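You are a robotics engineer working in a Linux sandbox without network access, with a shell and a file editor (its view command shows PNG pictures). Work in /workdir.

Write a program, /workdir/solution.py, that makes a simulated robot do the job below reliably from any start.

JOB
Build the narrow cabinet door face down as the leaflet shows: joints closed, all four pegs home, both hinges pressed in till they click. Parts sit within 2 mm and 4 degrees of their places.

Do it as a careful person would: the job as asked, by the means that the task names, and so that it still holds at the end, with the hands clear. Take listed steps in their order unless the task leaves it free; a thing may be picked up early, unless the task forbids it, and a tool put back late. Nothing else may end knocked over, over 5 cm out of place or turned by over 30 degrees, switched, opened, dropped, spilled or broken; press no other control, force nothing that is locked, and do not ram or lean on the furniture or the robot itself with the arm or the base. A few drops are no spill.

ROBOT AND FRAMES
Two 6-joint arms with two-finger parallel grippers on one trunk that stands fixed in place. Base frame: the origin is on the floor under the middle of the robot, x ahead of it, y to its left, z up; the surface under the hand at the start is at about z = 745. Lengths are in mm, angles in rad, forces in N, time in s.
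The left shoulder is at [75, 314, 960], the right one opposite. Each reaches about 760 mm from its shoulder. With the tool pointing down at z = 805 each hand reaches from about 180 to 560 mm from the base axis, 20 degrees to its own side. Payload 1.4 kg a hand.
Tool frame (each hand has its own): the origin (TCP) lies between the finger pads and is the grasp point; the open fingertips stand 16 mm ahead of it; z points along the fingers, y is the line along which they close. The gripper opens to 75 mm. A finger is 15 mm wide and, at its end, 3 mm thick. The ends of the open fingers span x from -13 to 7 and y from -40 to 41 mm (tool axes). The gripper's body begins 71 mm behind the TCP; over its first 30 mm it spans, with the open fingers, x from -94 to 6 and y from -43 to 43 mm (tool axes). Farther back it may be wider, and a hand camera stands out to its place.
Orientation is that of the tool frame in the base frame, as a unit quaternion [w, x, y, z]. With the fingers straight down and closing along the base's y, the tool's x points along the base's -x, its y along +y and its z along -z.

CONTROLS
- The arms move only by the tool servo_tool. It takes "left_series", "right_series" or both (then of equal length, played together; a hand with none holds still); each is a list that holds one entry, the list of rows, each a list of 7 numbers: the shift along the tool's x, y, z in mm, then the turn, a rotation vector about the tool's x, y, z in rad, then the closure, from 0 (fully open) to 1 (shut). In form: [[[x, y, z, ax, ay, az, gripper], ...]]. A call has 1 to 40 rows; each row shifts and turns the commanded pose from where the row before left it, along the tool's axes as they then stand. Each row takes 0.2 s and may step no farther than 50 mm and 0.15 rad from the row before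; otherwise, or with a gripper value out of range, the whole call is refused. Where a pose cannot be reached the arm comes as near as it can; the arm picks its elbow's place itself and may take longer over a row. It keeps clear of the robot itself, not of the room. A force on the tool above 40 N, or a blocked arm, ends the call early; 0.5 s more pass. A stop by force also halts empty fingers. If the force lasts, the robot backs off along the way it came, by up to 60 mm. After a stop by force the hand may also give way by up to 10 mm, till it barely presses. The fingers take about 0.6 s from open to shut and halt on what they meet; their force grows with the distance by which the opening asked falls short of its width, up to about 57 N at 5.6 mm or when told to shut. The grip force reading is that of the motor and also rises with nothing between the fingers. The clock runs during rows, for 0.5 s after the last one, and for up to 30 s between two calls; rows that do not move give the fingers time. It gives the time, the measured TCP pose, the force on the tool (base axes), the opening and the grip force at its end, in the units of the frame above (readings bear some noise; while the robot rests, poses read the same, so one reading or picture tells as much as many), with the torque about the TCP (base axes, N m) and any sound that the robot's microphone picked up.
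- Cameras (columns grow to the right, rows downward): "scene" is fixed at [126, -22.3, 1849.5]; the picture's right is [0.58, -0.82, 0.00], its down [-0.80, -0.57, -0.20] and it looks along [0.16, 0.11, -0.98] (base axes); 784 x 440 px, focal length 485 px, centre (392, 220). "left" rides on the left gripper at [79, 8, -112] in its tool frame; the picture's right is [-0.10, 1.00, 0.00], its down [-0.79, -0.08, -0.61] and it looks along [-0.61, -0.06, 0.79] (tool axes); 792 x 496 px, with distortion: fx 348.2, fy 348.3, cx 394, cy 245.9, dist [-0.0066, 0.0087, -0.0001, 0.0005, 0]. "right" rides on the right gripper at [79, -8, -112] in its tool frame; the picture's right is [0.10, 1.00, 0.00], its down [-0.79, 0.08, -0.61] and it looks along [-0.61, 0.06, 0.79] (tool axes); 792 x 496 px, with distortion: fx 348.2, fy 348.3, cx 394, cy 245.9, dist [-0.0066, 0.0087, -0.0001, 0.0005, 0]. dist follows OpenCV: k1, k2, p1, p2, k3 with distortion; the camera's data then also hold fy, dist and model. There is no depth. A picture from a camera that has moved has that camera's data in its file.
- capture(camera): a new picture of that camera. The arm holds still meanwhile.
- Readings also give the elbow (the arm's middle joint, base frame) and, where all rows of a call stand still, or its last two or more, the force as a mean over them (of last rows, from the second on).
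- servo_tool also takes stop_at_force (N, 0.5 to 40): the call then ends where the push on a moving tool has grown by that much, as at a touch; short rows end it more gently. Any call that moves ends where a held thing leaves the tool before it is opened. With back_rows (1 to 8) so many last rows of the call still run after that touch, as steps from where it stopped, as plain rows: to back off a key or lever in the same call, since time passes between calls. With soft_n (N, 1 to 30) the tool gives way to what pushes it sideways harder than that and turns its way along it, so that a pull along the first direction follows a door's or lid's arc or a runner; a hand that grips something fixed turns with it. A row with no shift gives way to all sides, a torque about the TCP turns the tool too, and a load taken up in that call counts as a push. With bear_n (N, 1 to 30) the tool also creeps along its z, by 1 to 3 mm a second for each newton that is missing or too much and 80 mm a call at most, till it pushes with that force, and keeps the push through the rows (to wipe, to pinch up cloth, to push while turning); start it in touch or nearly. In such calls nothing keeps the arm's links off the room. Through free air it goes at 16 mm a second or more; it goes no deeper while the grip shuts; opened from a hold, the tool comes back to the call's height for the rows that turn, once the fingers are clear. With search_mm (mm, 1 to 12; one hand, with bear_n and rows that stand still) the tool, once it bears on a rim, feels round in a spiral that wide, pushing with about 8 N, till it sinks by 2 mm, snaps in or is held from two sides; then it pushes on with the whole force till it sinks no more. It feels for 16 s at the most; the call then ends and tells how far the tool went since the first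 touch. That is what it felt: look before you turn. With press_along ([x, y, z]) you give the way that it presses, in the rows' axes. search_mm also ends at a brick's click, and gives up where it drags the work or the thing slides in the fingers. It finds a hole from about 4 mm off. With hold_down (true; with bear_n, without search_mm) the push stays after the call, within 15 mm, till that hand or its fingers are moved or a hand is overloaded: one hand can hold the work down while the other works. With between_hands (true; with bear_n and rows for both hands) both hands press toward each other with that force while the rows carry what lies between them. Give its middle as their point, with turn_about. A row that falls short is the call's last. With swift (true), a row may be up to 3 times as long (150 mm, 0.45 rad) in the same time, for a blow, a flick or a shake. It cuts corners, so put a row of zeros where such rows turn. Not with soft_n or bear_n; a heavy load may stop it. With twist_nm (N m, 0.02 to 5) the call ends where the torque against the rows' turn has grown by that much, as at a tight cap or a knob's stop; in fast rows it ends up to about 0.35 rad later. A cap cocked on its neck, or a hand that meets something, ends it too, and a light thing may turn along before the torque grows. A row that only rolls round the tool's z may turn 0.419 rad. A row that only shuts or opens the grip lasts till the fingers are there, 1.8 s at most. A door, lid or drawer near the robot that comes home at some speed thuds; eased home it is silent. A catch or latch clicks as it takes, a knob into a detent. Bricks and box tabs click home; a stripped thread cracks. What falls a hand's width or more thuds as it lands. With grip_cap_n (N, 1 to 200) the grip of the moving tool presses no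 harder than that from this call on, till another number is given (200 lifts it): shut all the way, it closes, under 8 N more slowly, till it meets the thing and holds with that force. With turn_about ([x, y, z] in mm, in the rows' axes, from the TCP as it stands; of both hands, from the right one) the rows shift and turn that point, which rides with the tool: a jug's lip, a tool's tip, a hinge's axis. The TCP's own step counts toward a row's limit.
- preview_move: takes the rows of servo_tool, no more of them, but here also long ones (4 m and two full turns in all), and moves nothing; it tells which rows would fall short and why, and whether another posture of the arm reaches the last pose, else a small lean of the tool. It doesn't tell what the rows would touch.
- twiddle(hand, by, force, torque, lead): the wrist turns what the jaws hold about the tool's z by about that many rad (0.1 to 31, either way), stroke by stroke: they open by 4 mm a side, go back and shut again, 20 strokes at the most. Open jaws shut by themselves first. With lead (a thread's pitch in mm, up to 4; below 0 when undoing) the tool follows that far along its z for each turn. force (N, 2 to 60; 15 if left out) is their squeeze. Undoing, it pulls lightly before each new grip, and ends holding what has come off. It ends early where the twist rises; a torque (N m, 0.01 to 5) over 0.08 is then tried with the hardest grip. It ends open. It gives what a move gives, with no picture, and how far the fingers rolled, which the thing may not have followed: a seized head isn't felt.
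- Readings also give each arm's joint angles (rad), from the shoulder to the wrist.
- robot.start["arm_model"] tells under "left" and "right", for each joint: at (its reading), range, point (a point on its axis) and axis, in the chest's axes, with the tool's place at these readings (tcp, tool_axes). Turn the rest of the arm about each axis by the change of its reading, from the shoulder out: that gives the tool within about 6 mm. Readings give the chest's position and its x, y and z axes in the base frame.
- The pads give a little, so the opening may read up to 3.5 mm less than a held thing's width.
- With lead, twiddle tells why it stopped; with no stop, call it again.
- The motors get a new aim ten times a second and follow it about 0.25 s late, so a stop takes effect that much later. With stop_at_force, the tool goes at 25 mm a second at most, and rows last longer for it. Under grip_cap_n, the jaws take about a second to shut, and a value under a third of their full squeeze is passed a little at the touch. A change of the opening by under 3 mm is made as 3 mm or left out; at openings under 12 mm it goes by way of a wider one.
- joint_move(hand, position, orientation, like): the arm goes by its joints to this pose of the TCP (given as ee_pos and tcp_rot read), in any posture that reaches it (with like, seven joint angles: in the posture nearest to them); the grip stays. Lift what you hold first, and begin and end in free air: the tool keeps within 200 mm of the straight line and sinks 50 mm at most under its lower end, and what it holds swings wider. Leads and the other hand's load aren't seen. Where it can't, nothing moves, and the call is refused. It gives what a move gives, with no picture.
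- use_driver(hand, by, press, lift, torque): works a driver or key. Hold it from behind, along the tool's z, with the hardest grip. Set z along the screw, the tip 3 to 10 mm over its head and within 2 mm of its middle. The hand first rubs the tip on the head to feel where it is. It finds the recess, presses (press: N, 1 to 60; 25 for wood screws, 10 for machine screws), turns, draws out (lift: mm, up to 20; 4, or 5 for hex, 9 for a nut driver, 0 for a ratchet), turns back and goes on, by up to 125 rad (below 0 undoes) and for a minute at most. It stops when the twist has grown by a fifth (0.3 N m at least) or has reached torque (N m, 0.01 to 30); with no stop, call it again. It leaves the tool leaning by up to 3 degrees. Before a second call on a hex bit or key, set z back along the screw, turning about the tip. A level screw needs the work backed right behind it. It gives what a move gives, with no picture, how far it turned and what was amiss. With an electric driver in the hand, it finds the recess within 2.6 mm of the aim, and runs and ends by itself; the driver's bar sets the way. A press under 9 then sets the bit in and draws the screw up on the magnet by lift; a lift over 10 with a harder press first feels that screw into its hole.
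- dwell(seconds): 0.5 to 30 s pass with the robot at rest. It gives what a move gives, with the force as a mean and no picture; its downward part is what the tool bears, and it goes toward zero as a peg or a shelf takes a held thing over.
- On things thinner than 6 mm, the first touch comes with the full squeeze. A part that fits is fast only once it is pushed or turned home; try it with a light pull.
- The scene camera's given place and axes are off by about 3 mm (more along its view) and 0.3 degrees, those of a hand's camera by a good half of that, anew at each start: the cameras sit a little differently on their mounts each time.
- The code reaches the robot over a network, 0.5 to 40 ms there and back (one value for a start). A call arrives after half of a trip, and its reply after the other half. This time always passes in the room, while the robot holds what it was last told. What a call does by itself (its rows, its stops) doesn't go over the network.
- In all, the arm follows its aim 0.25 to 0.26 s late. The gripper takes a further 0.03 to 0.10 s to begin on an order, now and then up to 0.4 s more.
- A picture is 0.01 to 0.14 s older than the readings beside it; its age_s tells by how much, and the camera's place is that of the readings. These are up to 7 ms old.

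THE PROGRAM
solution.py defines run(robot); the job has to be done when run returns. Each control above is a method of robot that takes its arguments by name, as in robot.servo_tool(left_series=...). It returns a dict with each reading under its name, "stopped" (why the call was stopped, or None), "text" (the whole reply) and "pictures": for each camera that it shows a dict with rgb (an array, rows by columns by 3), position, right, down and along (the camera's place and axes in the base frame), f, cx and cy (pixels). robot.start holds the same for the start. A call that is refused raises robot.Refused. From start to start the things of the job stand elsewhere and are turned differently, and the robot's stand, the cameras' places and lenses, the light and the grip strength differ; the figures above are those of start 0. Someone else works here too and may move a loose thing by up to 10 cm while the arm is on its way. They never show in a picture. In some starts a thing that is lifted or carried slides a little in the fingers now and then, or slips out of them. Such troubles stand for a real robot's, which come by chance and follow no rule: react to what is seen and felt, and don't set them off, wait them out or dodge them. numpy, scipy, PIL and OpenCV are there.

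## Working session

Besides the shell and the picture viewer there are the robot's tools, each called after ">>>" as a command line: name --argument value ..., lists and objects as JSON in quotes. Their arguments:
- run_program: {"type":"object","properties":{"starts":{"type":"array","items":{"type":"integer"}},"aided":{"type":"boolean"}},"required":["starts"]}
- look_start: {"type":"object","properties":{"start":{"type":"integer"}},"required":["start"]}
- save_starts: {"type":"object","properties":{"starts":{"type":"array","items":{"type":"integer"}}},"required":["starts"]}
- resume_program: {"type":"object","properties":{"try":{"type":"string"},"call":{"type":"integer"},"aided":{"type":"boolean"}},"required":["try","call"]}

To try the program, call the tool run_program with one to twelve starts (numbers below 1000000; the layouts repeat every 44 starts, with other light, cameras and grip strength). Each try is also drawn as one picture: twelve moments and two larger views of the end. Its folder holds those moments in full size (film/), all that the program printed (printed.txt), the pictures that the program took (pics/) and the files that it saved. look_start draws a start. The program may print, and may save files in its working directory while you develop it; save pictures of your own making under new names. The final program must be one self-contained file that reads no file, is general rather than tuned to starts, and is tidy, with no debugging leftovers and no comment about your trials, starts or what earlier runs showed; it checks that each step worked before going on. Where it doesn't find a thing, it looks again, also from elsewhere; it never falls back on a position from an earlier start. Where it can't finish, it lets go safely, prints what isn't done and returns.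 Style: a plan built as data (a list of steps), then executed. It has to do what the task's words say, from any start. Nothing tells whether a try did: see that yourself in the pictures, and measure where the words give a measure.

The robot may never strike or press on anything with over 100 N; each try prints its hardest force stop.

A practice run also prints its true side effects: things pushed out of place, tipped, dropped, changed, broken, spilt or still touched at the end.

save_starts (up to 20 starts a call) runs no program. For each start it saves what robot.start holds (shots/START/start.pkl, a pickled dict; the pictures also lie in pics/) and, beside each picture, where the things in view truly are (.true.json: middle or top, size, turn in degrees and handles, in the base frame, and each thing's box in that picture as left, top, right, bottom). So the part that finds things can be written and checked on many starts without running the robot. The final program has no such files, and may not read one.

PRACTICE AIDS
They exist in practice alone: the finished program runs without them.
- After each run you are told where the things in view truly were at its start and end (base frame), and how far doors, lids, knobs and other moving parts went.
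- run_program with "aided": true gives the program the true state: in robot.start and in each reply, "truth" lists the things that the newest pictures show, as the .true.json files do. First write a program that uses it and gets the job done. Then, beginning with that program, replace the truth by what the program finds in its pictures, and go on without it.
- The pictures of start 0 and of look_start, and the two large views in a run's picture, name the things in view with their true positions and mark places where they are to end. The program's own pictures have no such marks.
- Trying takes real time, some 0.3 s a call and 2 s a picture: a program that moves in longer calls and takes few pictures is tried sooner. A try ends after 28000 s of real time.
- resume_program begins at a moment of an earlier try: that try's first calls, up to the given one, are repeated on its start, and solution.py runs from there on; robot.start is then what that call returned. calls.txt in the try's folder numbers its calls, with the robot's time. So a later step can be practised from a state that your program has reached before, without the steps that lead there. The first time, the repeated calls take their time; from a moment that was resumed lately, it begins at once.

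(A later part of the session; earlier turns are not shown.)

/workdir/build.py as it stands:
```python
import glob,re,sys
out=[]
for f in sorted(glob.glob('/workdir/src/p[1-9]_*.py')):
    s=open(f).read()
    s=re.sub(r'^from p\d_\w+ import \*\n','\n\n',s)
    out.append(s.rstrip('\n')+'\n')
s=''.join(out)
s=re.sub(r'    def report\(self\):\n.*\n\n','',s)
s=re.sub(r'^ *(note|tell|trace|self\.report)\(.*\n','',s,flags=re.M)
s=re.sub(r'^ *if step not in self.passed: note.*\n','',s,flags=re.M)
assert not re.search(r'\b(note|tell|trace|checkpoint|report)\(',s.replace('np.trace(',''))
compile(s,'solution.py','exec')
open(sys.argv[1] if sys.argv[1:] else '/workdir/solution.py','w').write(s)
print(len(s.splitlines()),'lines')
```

>>> run_program --starts '[556,557,558,559,560,561,562,563,564,565,566,567]' --aided true

```text
start 556: the program ran to its end; ended at 1265 s after 750 calls; force stops 0; side effects: none; picture: runs/055_start556/film.png
truly, at the start (base frame, mm): bored stile middle [501.0, 146.0, 763.0], turned -90.0 degrees; plain stile middle [424.0, 540.0, 763.0], turned 16.0 degrees; door rail middle [255.0, -97.0, 763.0], turned -168.0 degrees; door rail middle [284.0, 35.0, 763.0], turned 24.0 degrees; raised door panel middle [455.0, -139.0, 760.0], turned -90.0 degrees; walnut peg middle [451.0, 426.0, 772.0], turned -90.0 degrees; walnut peg middle [451.0, 381.0, 772.0], turned -90.0 degrees; walnut peg middle [501.0, 426.0, 772.0], turned -90.0 degrees; walnut peg middle [501.0, 381.0, 772.0], turned -90.0 degrees; press-in hinge middle [264.0, 419.0, 766.0], turned 130.0 degrees; press-in hinge middle [387.0, 399.0, 766.0], turned -21.0 degrees; door layout board middle [488.0, 146.0, 756.0], turned -90.0 degrees; cabinet door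 leaflet middle [651.0, 146.0, 887.0], turned -90.0 degrees
truly, at the end (base frame, mm): bored stile middle [506.0, 149.0, 763.0], turned -90.0 degrees; plain stile middle [406.0, 149.0, 763.0], turned 90.0 degrees; door rail middle [456.0, 25.0, 763.0], turned 90.0 degrees; door rail middle [456.0, 273.0, 763.0], turned -90.0 degrees; raised door panel middle [455.0, 149.0, 760.0], turned 90.0 degrees; walnut peg middle [418.0, 25.0, 775.0], turned -120.0 degrees; walnut peg middle [494.0, 273.0, 775.0], turned -90.0 degrees; walnut peg middle [494.0, 25.0, 775.0], turned -166.0 degrees; walnut peg middle [419.0, 273.0, 775.0], turned -104.0 degrees; press-in hinge middle [509.0, 87.0, 798.0], turned -91.0 degrees; press-in hinge middle [509.0, 211.0, 798.0], turned -90.0 degrees; folded orange t-shirt middle [404.0, -431.0, 774.0], turned -89.0 degrees; folded orange t-shirt middle [413.0, -428.0, 754.0], turned -91.0 degrees; door layout board middle [488.0, 146.0, 756.0], turned -90.0 degrees
Setback: the right arm was stopped: stopped in row 13 (right hand): the held thing left the tool; the commanded pose is now the measured one
Setback: the left arm was stopped: stopped in row 5 (left hand): the held thing left the tool; the commanded pose is now the measured one
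Setback: the left arm was stopped: stopped in row 4 (left hand): the held thing left the tool; the commanded pose is now the measured one

start 557: the program ran to its end; ended at 1333 s after 834 calls; force stops 0; side effects: none; picture: runs/055_start557/film.png
truly, at the start (base frame, mm): bored stile middle [560.0, 99.0, 763.0], turned -90.0 degrees; plain stile middle [457.0, 464.0, 763.0], turned 0.0 degrees; door rail middle [352.0, -98.0, 763.0], turned 129.0 degrees; door rail middle [356.0, -221.0, 763.0], turned -121.0 degrees; raised door panel middle [513.0, -186.0, 760.0], turned -90.0 degrees; walnut peg middle [512.0, 379.0, 772.0], turned -90.0 degrees; walnut peg middle [511.0, 334.0, 772.0], turned -90.0 degrees; walnut peg middle [562.0, 379.0, 772.0], turned -90.0 degrees; press-in hinge middle [351.0, 358.0, 790.0], turned -90.0 degrees; press-in hinge middle [411.0, 385.0, 766.0], turned -148.0 degrees; door layout board middle [547.0, 99.0, 756.0], turned -90.0 degrees
truly, at the end (base frame, mm): bored stile middle [565.0, 102.0, 763.0], turned -90.0 degrees; plain stile middle [465.0, 102.0, 763.0], turned 90.0 degrees; door rail middle [514.0, 226.0, 763.0], turned -90.0 degrees; door rail middle [515.0, -22.0, 763.0], turned 90.0 degrees; raised door panel middle [514.0, 102.0, 760.0], turned -90.0 degrees; walnut peg middle [552.0, 226.0, 775.0], turned -169.0 degrees; walnut peg middle [477.0, -22.0, 775.0], turned -90.0 degrees; walnut peg middle [477.0, 226.0, 775.0], turned -103.0 degrees; press-in hinge middle [567.0, 164.0, 798.0], turned -90.0 degrees; press-in hinge middle [568.0, 40.0, 798.0], turned -89.0 degrees; folded orange t-shirt middle [454.0, -481.0, 774.0], turned -89.0 degrees; folded orange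 t-shirt middle [462.0, -478.0, 754.0], turned -91.0 degrees
Setback: the panel lies where no grip takes it to its place

start 558: the program ran to its end; ended at 1207 s after 743 calls; force stops 0; side effects: none; picture: runs/055_start558/film.png
truly, at the start (base frame, mm): bored stile middle [451.0, 146.0, 763.0], turned -90.0 degrees; plain stile middle [346.0, 511.0, 763.0], turned 0.0 degrees; door rail middle [235.0, 47.0, 763.0], turned -112.0 degrees; door rail middle [246.0, -197.0, 763.0], turned 98.0 degrees; raised door panel middle [405.0, -139.0, 760.0], turned -90.0 degrees; walnut peg middle [401.0, 426.0, 772.0], turned -90.0 degrees; walnut peg middle [401.0, 381.0, 772.0], turned -90.0 degrees; walnut peg middle [451.0, 426.0, 772.0], turned -90.0 degrees; walnut peg middle [451.0, 381.0, 772.0], turned -90.0 degrees; press-in hinge middle [240.0, 404.0, 790.0], turned -90.0 degrees; press-in hinge middle [334.0, 446.0, 766.0], turned -175.0 degrees; door layout board middle [438.0, 146.0, 756.0], turned -90.0 degrees; cabinet door leaflet middle [601.0, 146.0, 887.0], turned -90.0 degrees
truly, at the end (base frame, mm): bored stile middle [456.0, 141.0, 763.0], turned -90.0 degrees; plain stile middle [356.0, 141.0, 763.0], turned 90.0 degrees; door rail middle [406.0, 266.0, 763.0], turned -90.0 degrees; door rail middle [406.0, 18.0, 763.0], turned 90.0 degrees; raised door panel middle [407.0, 142.0, 760.0], turned -90.0 degrees; walnut peg middle [368.0, 17.0, 775.0], turned -134.0 degrees; walnut peg middle [444.0, 265.0, 775.0], turned 102.0 degrees; walnut peg middle [444.0, 17.0, 775.0], turned -135.0 degrees; walnut peg middle [369.0, 265.0, 775.0], turned -11.0 degrees; press-in hinge middle [459.0, 203.0, 798.0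], turned -90.0 degrees; press-in hinge middle [459.0, 79.0, 798.0], turned -90.0 degrees; folded orange t-shirt middle [354.0, -431.0, 774.0], turned -89.0 degrees; folded orange t-shirt middle [363.0, -428.0, 754.0], turned -91.0 degrees; door layout board middle [438.0, 146.0, 756.0], turned -90.0 degrees; cabinet door leaflet middle [602.0, 146.0, 887.0], turned -90.0 degrees
Setback: the left arm was stopped: stopped in row 6 (left hand): the held thing left the tool; the commanded pose is now the measured one

start 559: the program ran to its end; ended at 1334 s after 841 calls; force stops 0; side effects: none; picture: runs/055_start559/film.png
truly, at the start (base frame, mm): bored stile middle [501.0, 46.0, 763.0], turned -90.0 degrees; plain stile middle [396.0, 411.0, 763.0], turned 0.0 degrees; door rail middle [271.0, -57.0, 763.0], turned 63.0 degrees; door rail middle [306.0, -274.0, 763.0], turned -156.0 degrees; raised door panel middle [455.0, -239.0, 760.0], turned -90.0 degrees; walnut peg middle [451.0, 326.0, 772.0], turned -90.0 degrees; walnut peg middle [451.0, 281.0, 772.0], turned -90.0 degrees; walnut peg middle [501.0, 326.0, 772.0], turned -90.0 degrees; walnut peg middle [501.0, 281.0, 772.0], turned -90.0 degrees; press-in hinge middle [271.0, 335.0, 766.0], turned 99.0 degrees; press-in hinge middle [370.0, 304.0, 790.0], turned -90.0 degrees; door layout board middle [488.0, 46.0, 756.0], turned -90.0 degrees; cabinet door leaflet middle [651.0, 46.0, 887.0], turned -90.0 degrees
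truly, at the end (base frame, mm): bored stile middle [506.0, 43.0, 763.0], turned -90.0 degrees; plain stile middle [406.0, 44.0, 763.0], turned 90.0 degrees; door rail middle [457.0, 167.0, 763.0], turned -90.0 degrees; door rail middle [456.0, -81.0, 763.0], turned 90.0 degrees; raised door panel middle [456.0, 43.0, 760.0], turned -89.0 degrees; walnut peg middle [419.0, 168.0, 775.0], turned 76.0 degrees; walnut peg middle [494.0, 167.0, 775.0], turned -90.0 degrees; walnut peg middle [494.0, -81.0, 775.0], turned -165.0 degrees; walnut peg middle [419.0, -81.0, 775.0], turned -90.0 degrees; press-in hinge middle [509.0, -19.0, 798.0], turned -90.0 degrees; press-in hinge middle [509.0, 105.0, 798.0], turned -90.0 degrees; folded orange t-shirt middle [404.0, -531.0, 774.0], turned -89.0 degrees; folded orange t-shirt middle [412.0, -528.0, 754.0], turned -91.0 degrees; door layout board middle [488.0, 46.0, 756.0], turned -90.0 degrees
Setback: the hinge is not safe in the hand

start 560: the program ran to its end; ended at 1244 s after 745 calls; force stops 0; side effects: none; picture: runs/055_start560/film.png
truly, at the start (base frame, mm): bored stile middle [501.0, 96.0, 763.0], turned -90.0 degrees; plain stile middle [515.0, 482.0, 763.0], turned 175.0 degrees; door rail middle [272.0, -89.0, 763.0], turned 59.0 degrees; door rail middle [310.0, -239.0, 763.0], turned 90.0 degrees; raised door panel middle [455.0, -189.0, 760.0], turned -90.0 degrees; walnut peg middle [451.0, 376.0, 772.0], turned -90.0 degrees; walnut peg middle [451.0, 331.0, 772.0], turned -90.0 degrees; walnut peg middle [501.0, 376.0, 772.0], turned -90.0 degrees; walnut peg middle [501.0, 331.0, 772.0], turned -90.0 degrees; press-in hinge middle [286.0, 393.0, 766.0], turned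 14.0 degrees; press-in hinge middle [370.0, 354.0, 790.0], turned -90.0 degrees; door layout board middle [488.0, 96.0, 756.0], turned -90.0 degrees; cabinet door leaflet middle [651.0, 96.0, 887.0], turned -90.0 degrees
truly, at the end (base frame, mm): bored stile middle [506.0, 93.0, 763.0], turned -90.0 degrees; plain stile middle [405.0, 93.0, 763.0], turned 90.0 degrees; door rail middle [456.0, 217.0, 763.0], turned -90.0 degrees; door rail middle [455.0, -31.0, 763.0], turned 90.0 degrees; raised door panel middle [456.0, 93.0, 760.0], turned -90.0 degrees; walnut peg middle [418.0, 217.0, 775.0], turned -124.0 degrees; walnut peg middle [493.0, 217.0, 775.0], turned -87.0 degrees; walnut peg middle [417.0, -31.0, 775.0], turned -177.0 degrees; walnut peg middle [493.0, -31.0, 775.0], turned -79.0 degrees; press-in hinge middle [508.0, 31.0, 798.0], turned -90.0 degrees; press-in hinge middle [508.0, 155.0, 798.0], turned -90.0 degrees; folded orange t-shirt middle [404.0, -481.0, 774.0], turned -89.0 degrees; folded orange t-shirt middle [412.0, -478.0, 754.0], turned -91.0 degrees; door layout board middle [488.0, 96.0, 756.0], turned -90.0 degrees

start 561: the program ran to its end; ended at 1334 s after 809 calls; force stops 0; side effects: none; picture: runs/055_start561/film.png
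truly, at the start (base frame, mm): bored stile middle [551.0, 46.0, 763.0], turned -90.0 degrees; plain stile middle [446.0, 411.0, 763.0], turned 0.0 degrees; door rail middle [352.0, -118.0, 763.0], turned 81.0 degrees; door rail middle [344.0, -269.0, 763.0], turned -64.0 degrees; raised door panel middle [505.0, -239.0, 760.0], turned -90.0 degrees; press-in hinge middle [366.0, 312.0, 769.0], turned 86.0 degrees; press-in hinge middle [420.0, 304.0, 790.0], turned -91.0 degrees; folded orange t-shirt middle [454.0, -531.0, 774.0], turned -89.0 degrees; folded orange t-shirt middle [462.0, -528.0, 754.0], turned -91.0 degrees
truly, at the end (base frame, mm): bored stile middle [556.0, 41.0, 763.0], turned -90.0 degrees; plain stile middle [456.0, 41.0, 763.0], turned 90.0 degrees; door rail middle [507.0, 165.0, 763.0], turned -90.0 degrees; door rail middle [506.0, -83.0, 763.0], turned 90.0 degrees; raised door panel middle [507.0, 40.0, 760.0], turned -90.0 degrees; walnut peg middle [544.0, 165.0, 775.0], turned -169.0 degrees; walnut peg middle [469.0, 165.0, 775.0], turned -101.0 degrees; walnut peg middle [544.0, -83.0, 775.0], turned -166.0 degrees; walnut peg middle [469.0, -83.0, 775.0], turned -90.0 degrees; press-in hinge middle [559.0, -21.0, 798.0], turned -90.0 degrees; press-in hinge middle [559.0, 103.0, 798.0], turned -90.0 degrees; folded orange t-shirt middle [454.0, -531.0, 774.0], turned -89.0 degrees; folded orange t-shirt middle [462.0, -528.0, 754.0], turned -91.0 degrees

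start 562: the program ran to its end; ended at 1081 s after 664 calls; force stops 0; side effects: none; picture: runs/055_start562/film.png
truly, at the start (base frame, mm): bored stile middle [559.0, 151.0, 763.0], turned -89.0 degrees; plain stile middle [448.0, 514.0, 763.0], turned 1.0 degrees; door rail middle [341.0, -46.0, 763.0], turned 72.0 degrees; door rail middle [363.0, -185.0, 763.0], turned 163.0 degrees; raised door panel middle [519.0, -135.0, 760.0], turned -89.0 degrees; walnut peg middle [505.0, 430.0, 772.0], turned -89.0 degrees; walnut peg middle [505.0, 385.0, 772.0], turned -89.0 degrees; walnut peg middle [555.0, 431.0, 772.0], turned -89.0 degrees; walnut peg middle [555.0, 386.0, 772.0], turned -89.0 degrees; press-in hinge middle [344.0, 406.0, 790.0], turned -89.0 degrees; press-in hinge middle [424.0, 407.0, 790.0], turned -89.0 degrees; door layout board middle [547.0, 151.0, 756.0], turned -89.0 degrees
truly, at the end (base frame, mm): bored stile middle [565.0, 149.0, 763.0], turned -89.0 degrees; plain stile middle [465.0, 147.0, 763.0], turned 91.0 degrees; door rail middle [513.0, 272.0, 763.0], turned -89.0 degrees; door rail middle [517.0, 24.0, 763.0], turned 91.0 degrees; raised door panel middle [516.0, 148.0, 760.0], turned -89.0 degrees; walnut peg middle [551.0, 273.0, 775.0], turned -147.0 degrees; walnut peg middle [479.0, 23.0, 775.0], turned -149.0 degrees; walnut peg middle [555.0, 25.0, 775.0], turned -165.0 degrees; press-in hinge middle [569.0, 87.0, 798.0], turned -89.0 degrees; press-in hinge middle [567.0, 211.0, 798.0], turned -90.0 degrees; folded orange t-shirt middle [454.0, -431.0, 774.0], turned -89.0 degrees; folded orange t-shirt middle [463.0, -428.0, 754.0], turned -91.0 degrees; door layout board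 middle [547.0, 151.0, 756.0], turned -89.0 degrees

start 563: the program ran to its end; ended at 1453 s after 883 calls; force stops 0; side effects: none; picture: runs/055_start563/film.png
truly, at the start (base frame, mm): bored stile middle [551.0, -4.0, 763.0], turned -90.0 degrees; plain stile middle [519.0, 373.0, 763.0], turned -13.0 degrees; door rail middle [328.0, -91.0, 763.0], turned 132.0 degrees; door rail middle [360.0, -339.0, 763.0], turned 90.0 degrees; raised door panel middle [505.0, -289.0, 760.0], turned -90.0 degrees; walnut peg middle [500.0, 276.0, 772.0], turned -90.0 degrees; walnut peg middle [500.0, 231.0, 772.0], turned -90.0 degrees; walnut peg middle [550.0, 276.0, 772.0], turned -90.0 degrees; walnut peg middle [550.0, 231.0, 772.0], turned -90.0 degrees; press-in hinge middle [340.0, 254.0, 790.0], turned -90.0 degrees; press-in hinge middle [420.0, 254.0, 790.0], turned -90.0 degrees; door layout board middle [538.0, -4.0, 756.0], turned -90.0 degrees
truly, at the end (base frame, mm): bored stile middle [556.0, -8.0, 763.0], turned -90.0 degrees; plain stile middle [456.0, -8.0, 763.0], turned 90.0 degrees; door rail middle [506.0, 116.0, 763.0], turned -90.0 degrees; door rail middle [506.0, -132.0, 763.0], turned 90.0 degrees; raised door panel middle [506.0, -8.0, 760.0], turned 90.0 degrees; walnut peg middle [469.0, 116.0, 775.0], turned -101.0 degrees; walnut peg middle [544.0, 116.0, 775.0], turned -36.0 degrees; walnut peg middle [543.0, -132.0, 775.0], turned -79.0 degrees; walnut peg middle [468.0, -132.0, 775.0], turned -86.0 degrees; press-in hinge middle [559.0, -70.0, 798.0], turned -90.0 degrees; press-in hinge middle [559.0, 54.0, 798.0], turned -90.0 degrees; folded orange t-shirt middle [454.0, -581.0, 774.0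], turned -89.0 degrees; folded orange t-shirt middle [463.0, -578.0, 754.0], turned -91.0 degrees

start 564: the program ran to its end; ended at 1345 s after 788 calls; force stops 0; side effects: none; picture: runs/055_start564/film.png
truly, at the start (base frame, mm): bored stile middle [500.0, -4.0, 763.0], turned -90.0 degrees; plain stile middle [396.0, 361.0, 763.0], turned 0.0 degrees; door rail middle [269.0, -240.0, 763.0], turned 107.0 degrees; door rail middle [292.0, -341.0, 763.0], turned -85.0 degrees; raised door panel middle [455.0, -289.0, 760.0], turned -90.0 degrees; walnut peg middle [451.0, 276.0, 772.0], turned -90.0 degrees; walnut peg middle [451.0, 231.0, 772.0], turned -90.0 degrees; walnut peg middle [501.0, 276.0, 772.0], turned -90.0 degrees; walnut peg middle [501.0, 231.0, 772.0], turned -90.0 degrees; press-in hinge middle [290.0, 254.0, 790.0], turned -90.0 degrees; press-in hinge middle [400.0, 271.0, 766.0], turned 109.0 degrees; door layout board middle [488.0, -4.0, 756.0], turned -90.0 degrees; cabinet door leaflet middle [651.0, -4.0, 887.0], turned -90.0 degrees
truly, at the end (base frame, mm): bored stile middle [506.0, -2.0, 763.0], turned -90.0 degrees; plain stile middle [406.0, -2.0, 763.0], turned 90.0 degrees; door rail middle [456.0, 122.0, 763.0], turned -90.0 degrees; door rail middle [456.0, -126.0, 763.0], turned 90.0 degrees; raised door panel middle [455.0, -2.0, 760.0], turned -90.0 degrees; walnut peg middle [418.0, 122.0, 775.0], turned 150.0 degrees; walnut peg middle [494.0, 122.0, 775.0], turned -76.0 degrees; walnut peg middle [418.0, -126.0, 775.0], turned -89.0 degrees; press-in hinge middle [509.0, 60.0, 798.0], turned -90.0 degrees; press-in hinge middle [509.0, -64.0, 798.0], turned -90.0 degrees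; folded orange t-shirt middle [404.0, -581.0, 774.0], turned -89.0 degrees; folded orange t-shirt middle [412.0, -578.0, 754.0], turned -91.0 degrees
Setback: the right arm was stopped: stopped in row 11 (right hand): the held thing left the tool; the commanded pose is now the measured one
Setback: the left arm was stopped: stopped in row 7 (left hand): the held thing left the tool; the commanded pose is now the measured one
Setback: the right arm was stopped: stopped in row 5 (right hand): the held thing left the tool; the commanded pose is now the measured one

start 565: the program ran to its end; ended at 1211 s after 735 calls; force stops 0; side effects: none; picture: runs/055_start565/film.png
truly, at the start (base frame, mm): bored stile middle [460.0, -47.0, 763.0], turned -89.0 degrees; plain stile middle [345.0, 316.0, 763.0], turned 1.0 degrees; door rail middle [260.0, -253.0, 763.0], turned -164.0 degrees; door rail middle [278.0, -387.0, 763.0], turned 91.0 degrees; raised door panel middle [422.0, -333.0, 760.0], turned -89.0 degrees; walnut peg middle [403.0, 232.0, 772.0], turned -89.0 degrees; walnut peg middle [404.0, 187.0, 772.0], turned -89.0 degrees; walnut peg middle [453.0, 233.0, 772.0], turned -89.0 degrees; walnut peg middle [454.0, 188.0, 772.0], turned -89.0 degrees; press-in hinge middle [216.0, 248.0, 766.0], turned -161.0 degrees; press-in hinge middle [337.0, 215.0, 766.0], turned -57.0 degrees; door layout board middle [447.0, -47.0, 756.0], turned -89.0 degrees; cabinet door leaflet middle [610.0, -43.0, 887.0], turned -89.0 degrees
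truly, at the end (base frame, mm): bored stile middle [465.0, -43.0, 763.0], turned -89.0 degrees; plain stile middle [365.0, -46.0, 763.0], turned 91.0 degrees; door rail middle [412.0, 80.0, 763.0], turned -89.0 degrees; door rail middle [418.0, -168.0, 763.0], turned 91.0 degrees; raised door panel middle [417.0, -45.0, 760.0], turned 91.0 degrees; walnut peg middle [450.0, 81.0, 775.0], turned -166.0 degrees; walnut peg middle [380.0, -169.0, 775.0], turned 166.0 degrees; walnut peg middle [375.0, 79.0, 775.0], turned -103.0 degrees; press-in hinge middle [470.0, -105.0, 798.0], turned -88.0 degrees; press-in hinge middle [467.0, 19.0, 798.0], turned -88.0 degrees; folded orange t-shirt middle [354.0, -631.0, 774.0], turned -89.0 degrees; folded orange t-shirt middle [362.0, -628.0, 754.0], turned -91.0 degrees; door layout board middle [448.0, -47.0, 756.0], turned -89.0 degrees

start 566: the program ran to its end; ended at 1606 s after 964 calls; force stops 0; side effects: none; picture: runs/055_start566/film.png
truly, at the start (base frame, mm): bored stile middle [560.0, -42.0, 763.0], turned -90.0 degrees; plain stile middle [582.0, 343.0, 763.0], turned 174.0 degrees; door rail middle [342.0, -130.0, 763.0], turned 34.0 degrees; door rail middle [342.0, -366.0, 763.0], turned 35.0 degrees; raised door panel middle [515.0, -327.0, 760.0], turned -90.0 degrees; walnut peg middle [509.0, 238.0, 772.0], turned -90.0 degrees; walnut peg middle [509.0, 193.0, 772.0], turned -90.0 degrees; walnut peg middle [559.0, 238.0, 772.0], turned -90.0 degrees; walnut peg middle [559.0, 193.0, 772.0], turned -90.0 degrees; press-in hinge middle [317.0, 240.0, 766.0], turned -32.0 degrees; press-in hinge middle [448.0, 215.0, 766.0], turned 44.0 degrees; door layout board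 middle [547.0, -42.0, 756.0], turned -90.0 degrees; cabinet door leaflet middle [710.0, -41.0, 887.0], turned -90.0 degrees
truly, at the end (base frame, mm): bored stile middle [564.0, -40.0, 763.0], turned -90.0 degrees; plain stile middle [464.0, -40.0, 763.0], turned 90.0 degrees; door rail middle [514.0, 84.0, 763.0], turned -90.0 degrees; door rail middle [514.0, -164.0, 763.0], turned 90.0 degrees; raised door panel middle [514.0, -40.0, 760.0], turned 90.0 degrees; walnut peg middle [476.0, 84.0, 775.0], turned -101.0 degrees; walnut peg middle [552.0, -164.0, 775.0], turned -146.0 degrees; walnut peg middle [476.0, -164.0, 775.0], turned -169.0 degrees; walnut peg middle [552.0, 84.0, 775.0], turned -56.0 degrees; press-in hinge middle [567.0, 22.0, 798.0], turned -90.0 degrees; press-in hinge middle [567.0, -102.0, 798.0], turned -90.0 degrees; folded orange t-shirt middle [454.0, -631.0, 774.0], turned -89.0 degrees; folded orange t-shirt middle [462.0, -628.0, 754.0], turned -91.0 degrees

start 567: the program ran to its end; ended at 1244 s after 758 calls; force stops 0; side effects: none; picture: runs/055_start567/film.png
truly, at the start (base frame, mm): bored stile middle [500.0, -4.0, 763.0], turned -90.0 degrees; plain stile middle [396.0, 361.0, 763.0], turned 0.0 degrees; door rail middle [274.0, -80.0, 763.0], turned 115.0 degrees; door rail middle [276.0, -331.0, 763.0], turned -62.0 degrees; raised door panel middle [455.0, -289.0, 760.0], turned -90.0 degrees; walnut peg middle [450.0, 276.0, 772.0], turned -90.0 degrees; walnut peg middle [450.0, 231.0, 772.0], turned -90.0 degrees; walnut peg middle [500.0, 276.0, 772.0], turned -90.0 degrees; walnut peg middle [500.0, 231.0, 772.0], turned -90.0 degrees; press-in hinge middle [290.0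, 297.0, 766.0], turned -158.0 degrees; press-in hinge middle [572.0, 278.0, 766.0], turned 47.0 degrees; door layout board middle [488.0, -4.0, 756.0], turned -90.0 degrees; cabinet door leaflet middle [651.0, -4.0, 887.0], turned -90.0 degrees
truly, at the end (base frame, mm): bored stile middle [506.0, -1.0, 763.0], turned -90.0 degrees; plain stile middle [406.0, -1.0, 763.0], turned 90.0 degrees; door rail middle [456.0, 123.0, 763.0], turned -90.0 degrees; door rail middle [456.0, -125.0, 763.0], turned 90.0 degrees; raised door panel middle [457.0, -1.0, 760.0], turned -90.0 degrees; walnut peg middle [494.0, 123.0, 775.0], turned -135.0 degrees; walnut peg middle [418.0, 123.0, 775.0], turned -120.0 degrees; walnut peg middle [419.0, -125.0, 775.0], turned -90.0 degrees; press-in hinge middle [509.0, 61.0, 798.0], turned -90.0 degrees; press-in hinge middle [509.0, -63.0, 798.0], turned -90.0 degrees; folded orange t-shirt middle [404.0, -581.0, 774.0], turned -89.0 degrees; folded orange t-shirt middle [413.0, -578.0, 754.0], turned -91.0 degrees
```

```bash
cd /workdir; python3 build.py; cmp solution.py old/solution_054.py && echo clean-restored; for r in runs/055_*; do echo == $r; grep '^\[' $r/notes.txt | grep -e SETBACK -e END -e CRASH -e '\] stopped' | cut -c1-150; grep '\] gauge ' $r/notes.txt | awk '{printf "%s", $0; print ""}' | tail -2 | cut -c1-110; done; python3 t_rack.py 'runs/055_*' | awk '/^runs/{if(l)print l; print; next}{l=$0}END{print l}'
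```

```text
2566 lines
clean-restored
== runs/055_start556
[116] stopped stopped in row 13 (right hand): the held thing left the tool; the commanded pose is now the measured one 1.22 [ 0.9  1.5 -0.6]
[116] SETBACK the right arm was stopped: stopped in row 13 (right hand): the held thing left the tool; the commanded pose is now the measured one 
[189] stopped stopped in row 5 (left hand): the held thing left the tool; the commanded pose is now the measured one 1.02 [-0.2  0.8 -0.3]
[189] SETBACK the left arm was stopped: stopped in row 5 (left hand): the held thing left the tool; the commanded pose is now the measured one 
[559] stopped stopped in row 4 (left hand): the held thing left the tool; the commanded pose is now the measured one 1.51 [ 2.5  1.2 -0.3]
[559] SETBACK the left arm was stopped: stopped in row 4 (left hand): the held thing left the tool; the commanded pose is now the measured one 
[602] stopped stopped in row 7 (left hand): the arm was blocked; the commanded pose is now the measured one 0.00 [  4.71  -0.49 -18.79]
[750] END [] time 1264.90 cpu 172.65
[710] gauge [-44.73   3.31] -2.15 [0.15 0.15] -0.16 [-1.15  0.07  0.02 -0.    0.    0.  ]
[748] gauge [-43.69   3.58] 0.26 [-0.11 -0.11] 0.25 [-1.28 -0.61  0.02 -0.   -0.   -0.  ]
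== runs/055_start557
[299] SETBACK the panel lies where no grip takes it to its place 
[771] stopped stopped in row 7 (left hand): the arm was blocked; the commanded pose is now the measured one 0.01 [  1.26   0.52 -24.15]
[834] END [] time 1332.80 cpu 137.26
[818] gauge [-44.79   3.89] -1.72 [-0.28 -0.28] 0.56 [-1.34 -0.21  0.03 -0.   -0.    0.  ]
[832] gauge [-44.87   3.61] -0.29 [0. 0.] 0.51 [-1.27 -0.33  0.03 -0.   -0.   -0.  ]
== runs/055_start558
[579] stopped stopped in row 6 (left hand): the held thing left the tool; the commanded pose is now the measured one 0.01 [ 0.36 -0.29  1.11]
[579] SETBACK the left arm was stopped: stopped in row 6 (left hand): the held thing left the tool; the commanded pose is now the measured one 
[743] END [] time 1207.20 cpu 147.07
[712] gauge [-44.59  -4.34] -2.31 [0.36 0.36] 0.11 [-1.31 -0.59  0.04 -0.    0.    0.  ]
[741] gauge [-44.38  -4.44] -0.10 [0.46 0.46] 0.05 [-1.05 -0.41  0.05 -0.    0.    0.  ]
== runs/055_start559
[640] SETBACK the hinge is not safe in the hand 
[841] END [] time 1334.30 cpu 165.42
[807] gauge [-44.42  -2.26] 2.23 [-0.23 -0.23] 0.07 [-0.85  0.    0.07 -0.    0.    0.  ]
[839] gauge [-43.96  -2.25] 0.01 [-0.24 -0.24] 0.17 [-0.79  0.12  0.08 -0.    0.    0.  ]
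== runs/055_start560
[745] END [] time 1243.80 cpu 109.20
[734] gauge [-44.74  -2.56] -0.48 [-0.59 -0.59] 0.00 [-1.02  0.02  0.06  0.    0.    0.  ]
[743] gauge [-44.73  -2.65] -0.09 [-0.51 -0.51] 0.11 [-0.77 -0.35  0.06  0.    0.    0.  ]
== runs/055_start561
[809] END [] time 1334.00 cpu 152.31
[768] gauge [-44.53  -4.24] 0.67 [-0.01 -0.01] 0.21 [-0.6  -0.07  0.09 -0.    0.   -0.  ]
[807] gauge [-44.33  -4.18] 0.06 [-0.07 -0.07] 0.03 [ 0.12 -0.4   0.09 -0.    0.    0.  ]
== runs/055_start562
[664] END [] time 1081.00 cpu 125.15
[624] gauge [-44.01  -2.51] -2.12 [0.12 0.12] 0.20 [-0.95 -0.46  0.04 -0.    0.    0.  ]
[662] gauge [-43.73  -2.12] 0.38 [-0.27 -0.27] 0.09 [-0.97 -0.15  0.04 -0.   -0.   -0.  ]
== runs/055_start563
[541] stopped stopped in row 7 (left hand): the arm was blocked; the commanded pose is now the measured one 0.01 [ -0.02  -0.73 -22.53]
[615] stopped stopped in row 7 (right hand): the arm was blocked; the commanded pose is now the measured one 0.01 [  3.83   1.22 -19.79]
[883] END [] time 1452.50 cpu 167.23
[867] gauge [-44.15  -3.26] -0.19 [-0.48 -0.48] -0.08 [ 0.13 -1.02  0.11  0.   -0.    0.  ]
[881] gauge [-43.79  -2.94] 0.32 [-0.79 -0.79] -0.09 [ 0.1  -0.99  0.11  0.   -0.    0.  ]
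== runs/055_start564
[123] stopped stopped in row 11 (right hand): the held thing left the tool; the commanded pose is now the measured one 1.26 [2.2 0.9 0.2]
[123] SETBACK the right arm was stopped: stopped in row 11 (right hand): the held thing left the tool; the commanded pose is now the measured one 
[274] stopped stopped in row 7 (left hand): the held thing left the tool; the commanded pose is now the measured one 1.10 [ 2.4 -0.   0.7]
[274] SETBACK the left arm was stopped: stopped in row 7 (left hand): the held thing left the tool; the commanded pose is now the measured one 
[312] stopped stopped in row 5 (right hand): the held thing left the tool; the commanded pose is now the measured one 2.31 [ 1.3  1.1 -0. ]
[312] SETBACK the right arm was stopped: stopped in row 5 (right hand): the held thing left the tool; the commanded pose is now the measured one 
[788] END [] time 1344.90 cpu 128.86
[755] gauge [-44.86   2.29] 0.37 [0.26 0.26] 0.19 [-1.03 -0.54  0.08 -0.    0.   -0.  ]
[786] gauge [-44.22   2.12] -0.16 [0.42 0.42] 0.18 [-1.2  -0.02  0.08 -0.    0.   -0.  ]
== runs/055_start565
[735] END [] time 1210.60 cpu 124.74
[715] gauge [-44.69   4.41] -1.72 [-0.28 -0.28] -0.10 [-1.2   0.1   0.02 -0.    0.    0.  ]
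[733] gauge [-44.21   4.64] 0.23 [-0.52 -0.52] 0.04 [-0.89 -0.19  0.02 -0.    0.   -0.  ]
== runs/055_start566
[283] stopped stopped in row 8 (right hand): the arm was blocked (hand on something outside); the commanded pose is now the measured one 0.02 [ 8.12 -
[655] stopped stopped in row 7 (right hand): the arm was blocked; the commanded pose is now the measured one 0.01 [  0.32  -0.34 -16.18]
[656] stopped stopped in row 11 (right hand): the arm was blocked; the commanded pose is now the measured one 0.02 [ -4.15  -1.51 -19.25]
[964] END [] time 1605.70 cpu 132.06
[936] gauge [-45.52   1.98] -1.96 [-0.01 -0.01] 0.00 [-1.45 -0.39  0.07 -0.    0.   -0.  ]
[962] gauge [-45.25   2.04] 0.06 [-0.08 -0.08] 0.05 [-1.69  0.4   0.07 -0.    0.   -0.  ]
== runs/055_start567
[758] END [] time 1243.70 cpu 173.84
[723] gauge [-44.63   3.09] -2.57 [0.57 0.57] 0.21 [-1.02 -0.01  0.08 -0.    0.    0.  ]
[756] gauge [-44.43   3.38] 0.28 [0.29 0.29] 0.23 [-1.04  0.14  0.08 -0.    0.   -0.  ]
runs/055_start556/notes.txt
   [748] 3 0.0 plain [0. 0.] rail [0. 0.] rail [0. 0.] panel [-1.  0.]
runs/055_start557/notes.txt
   [832] 3 0.2 plain [0.3 0.4] rail [-0.2  0.2] rail [-0.2  0.2] panel [-0.7  0.2]
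runs/055_start558/notes.txt
   [741] 3 0.0 plain [0. 0.] rail [0. 1.] rail [0. 1.] panel [1. 1.]
runs/055_start559/notes.txt
   [839] 3 0.0 plain [0. 1.] rail [1. 0.] rail [0. 0.] panel [0. 0.]
runs/055_start560/notes.txt
   [743] 3 0.0 plain [-0.3  0. ] rail [0.7 0. ] rail [-0.3  0. ] panel [0.7 0. ]
runs/055_start561/notes.txt
   [807] 3 0.0 plain [0. 0.] rail [1. 0.] rail [0. 0.] panel [ 1. -1.]
runs/055_start562/notes.txt
   [662] 3 0.9 plain [-0.  -0.5] rail [-0.  -0.3] rail [-0.  -0.3] panel [ 1.  -0.3]
runs/055_start563/notes.txt
   [881] 3 -0.2 plain [ 0.3 -0.4] rail [-0.2 -0.2] rail [ 0.8 -0.2] panel [ 0.3 -0.2]
runs/055_start564/notes.txt
   [786] 3 0.0 plain [0. 0.] rail [0. 0.] rail [0. 0.] panel [-1.  0.]
runs/055_start565/notes.txt
   [733] 2 1.4 plain [-0.  -0.8] rail [-0.   0.1] rail [ 0. -0.] panel [ 2. -1.]
runs/055_start566/notes.txt
   [962] 3 0.0 plain [0. 0.] rail [0. 0.] rail [0. 0.] panel [0. 0.]
runs/055_start567/notes.txt
   [756] 3 0.0 plain [0. 0.] rail [0. 0.] rail [0. 0.] panel [1. 0.]
```

```bash
cd /workdir && cmp solution.py old/solution_054.py && echo same && wc -l solution.py && python3 -m py_compile solution.py && echo compiles; grep -nE "open\(|pickle|np\.load|imread|truth" solution.py | head
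```

```text
same
2566 solution.py
compiles
1802:        self.open(arm, grip.width + spare)
1843:    def open(self, arm, opening):
2058:        self.open(arm, opening)
```

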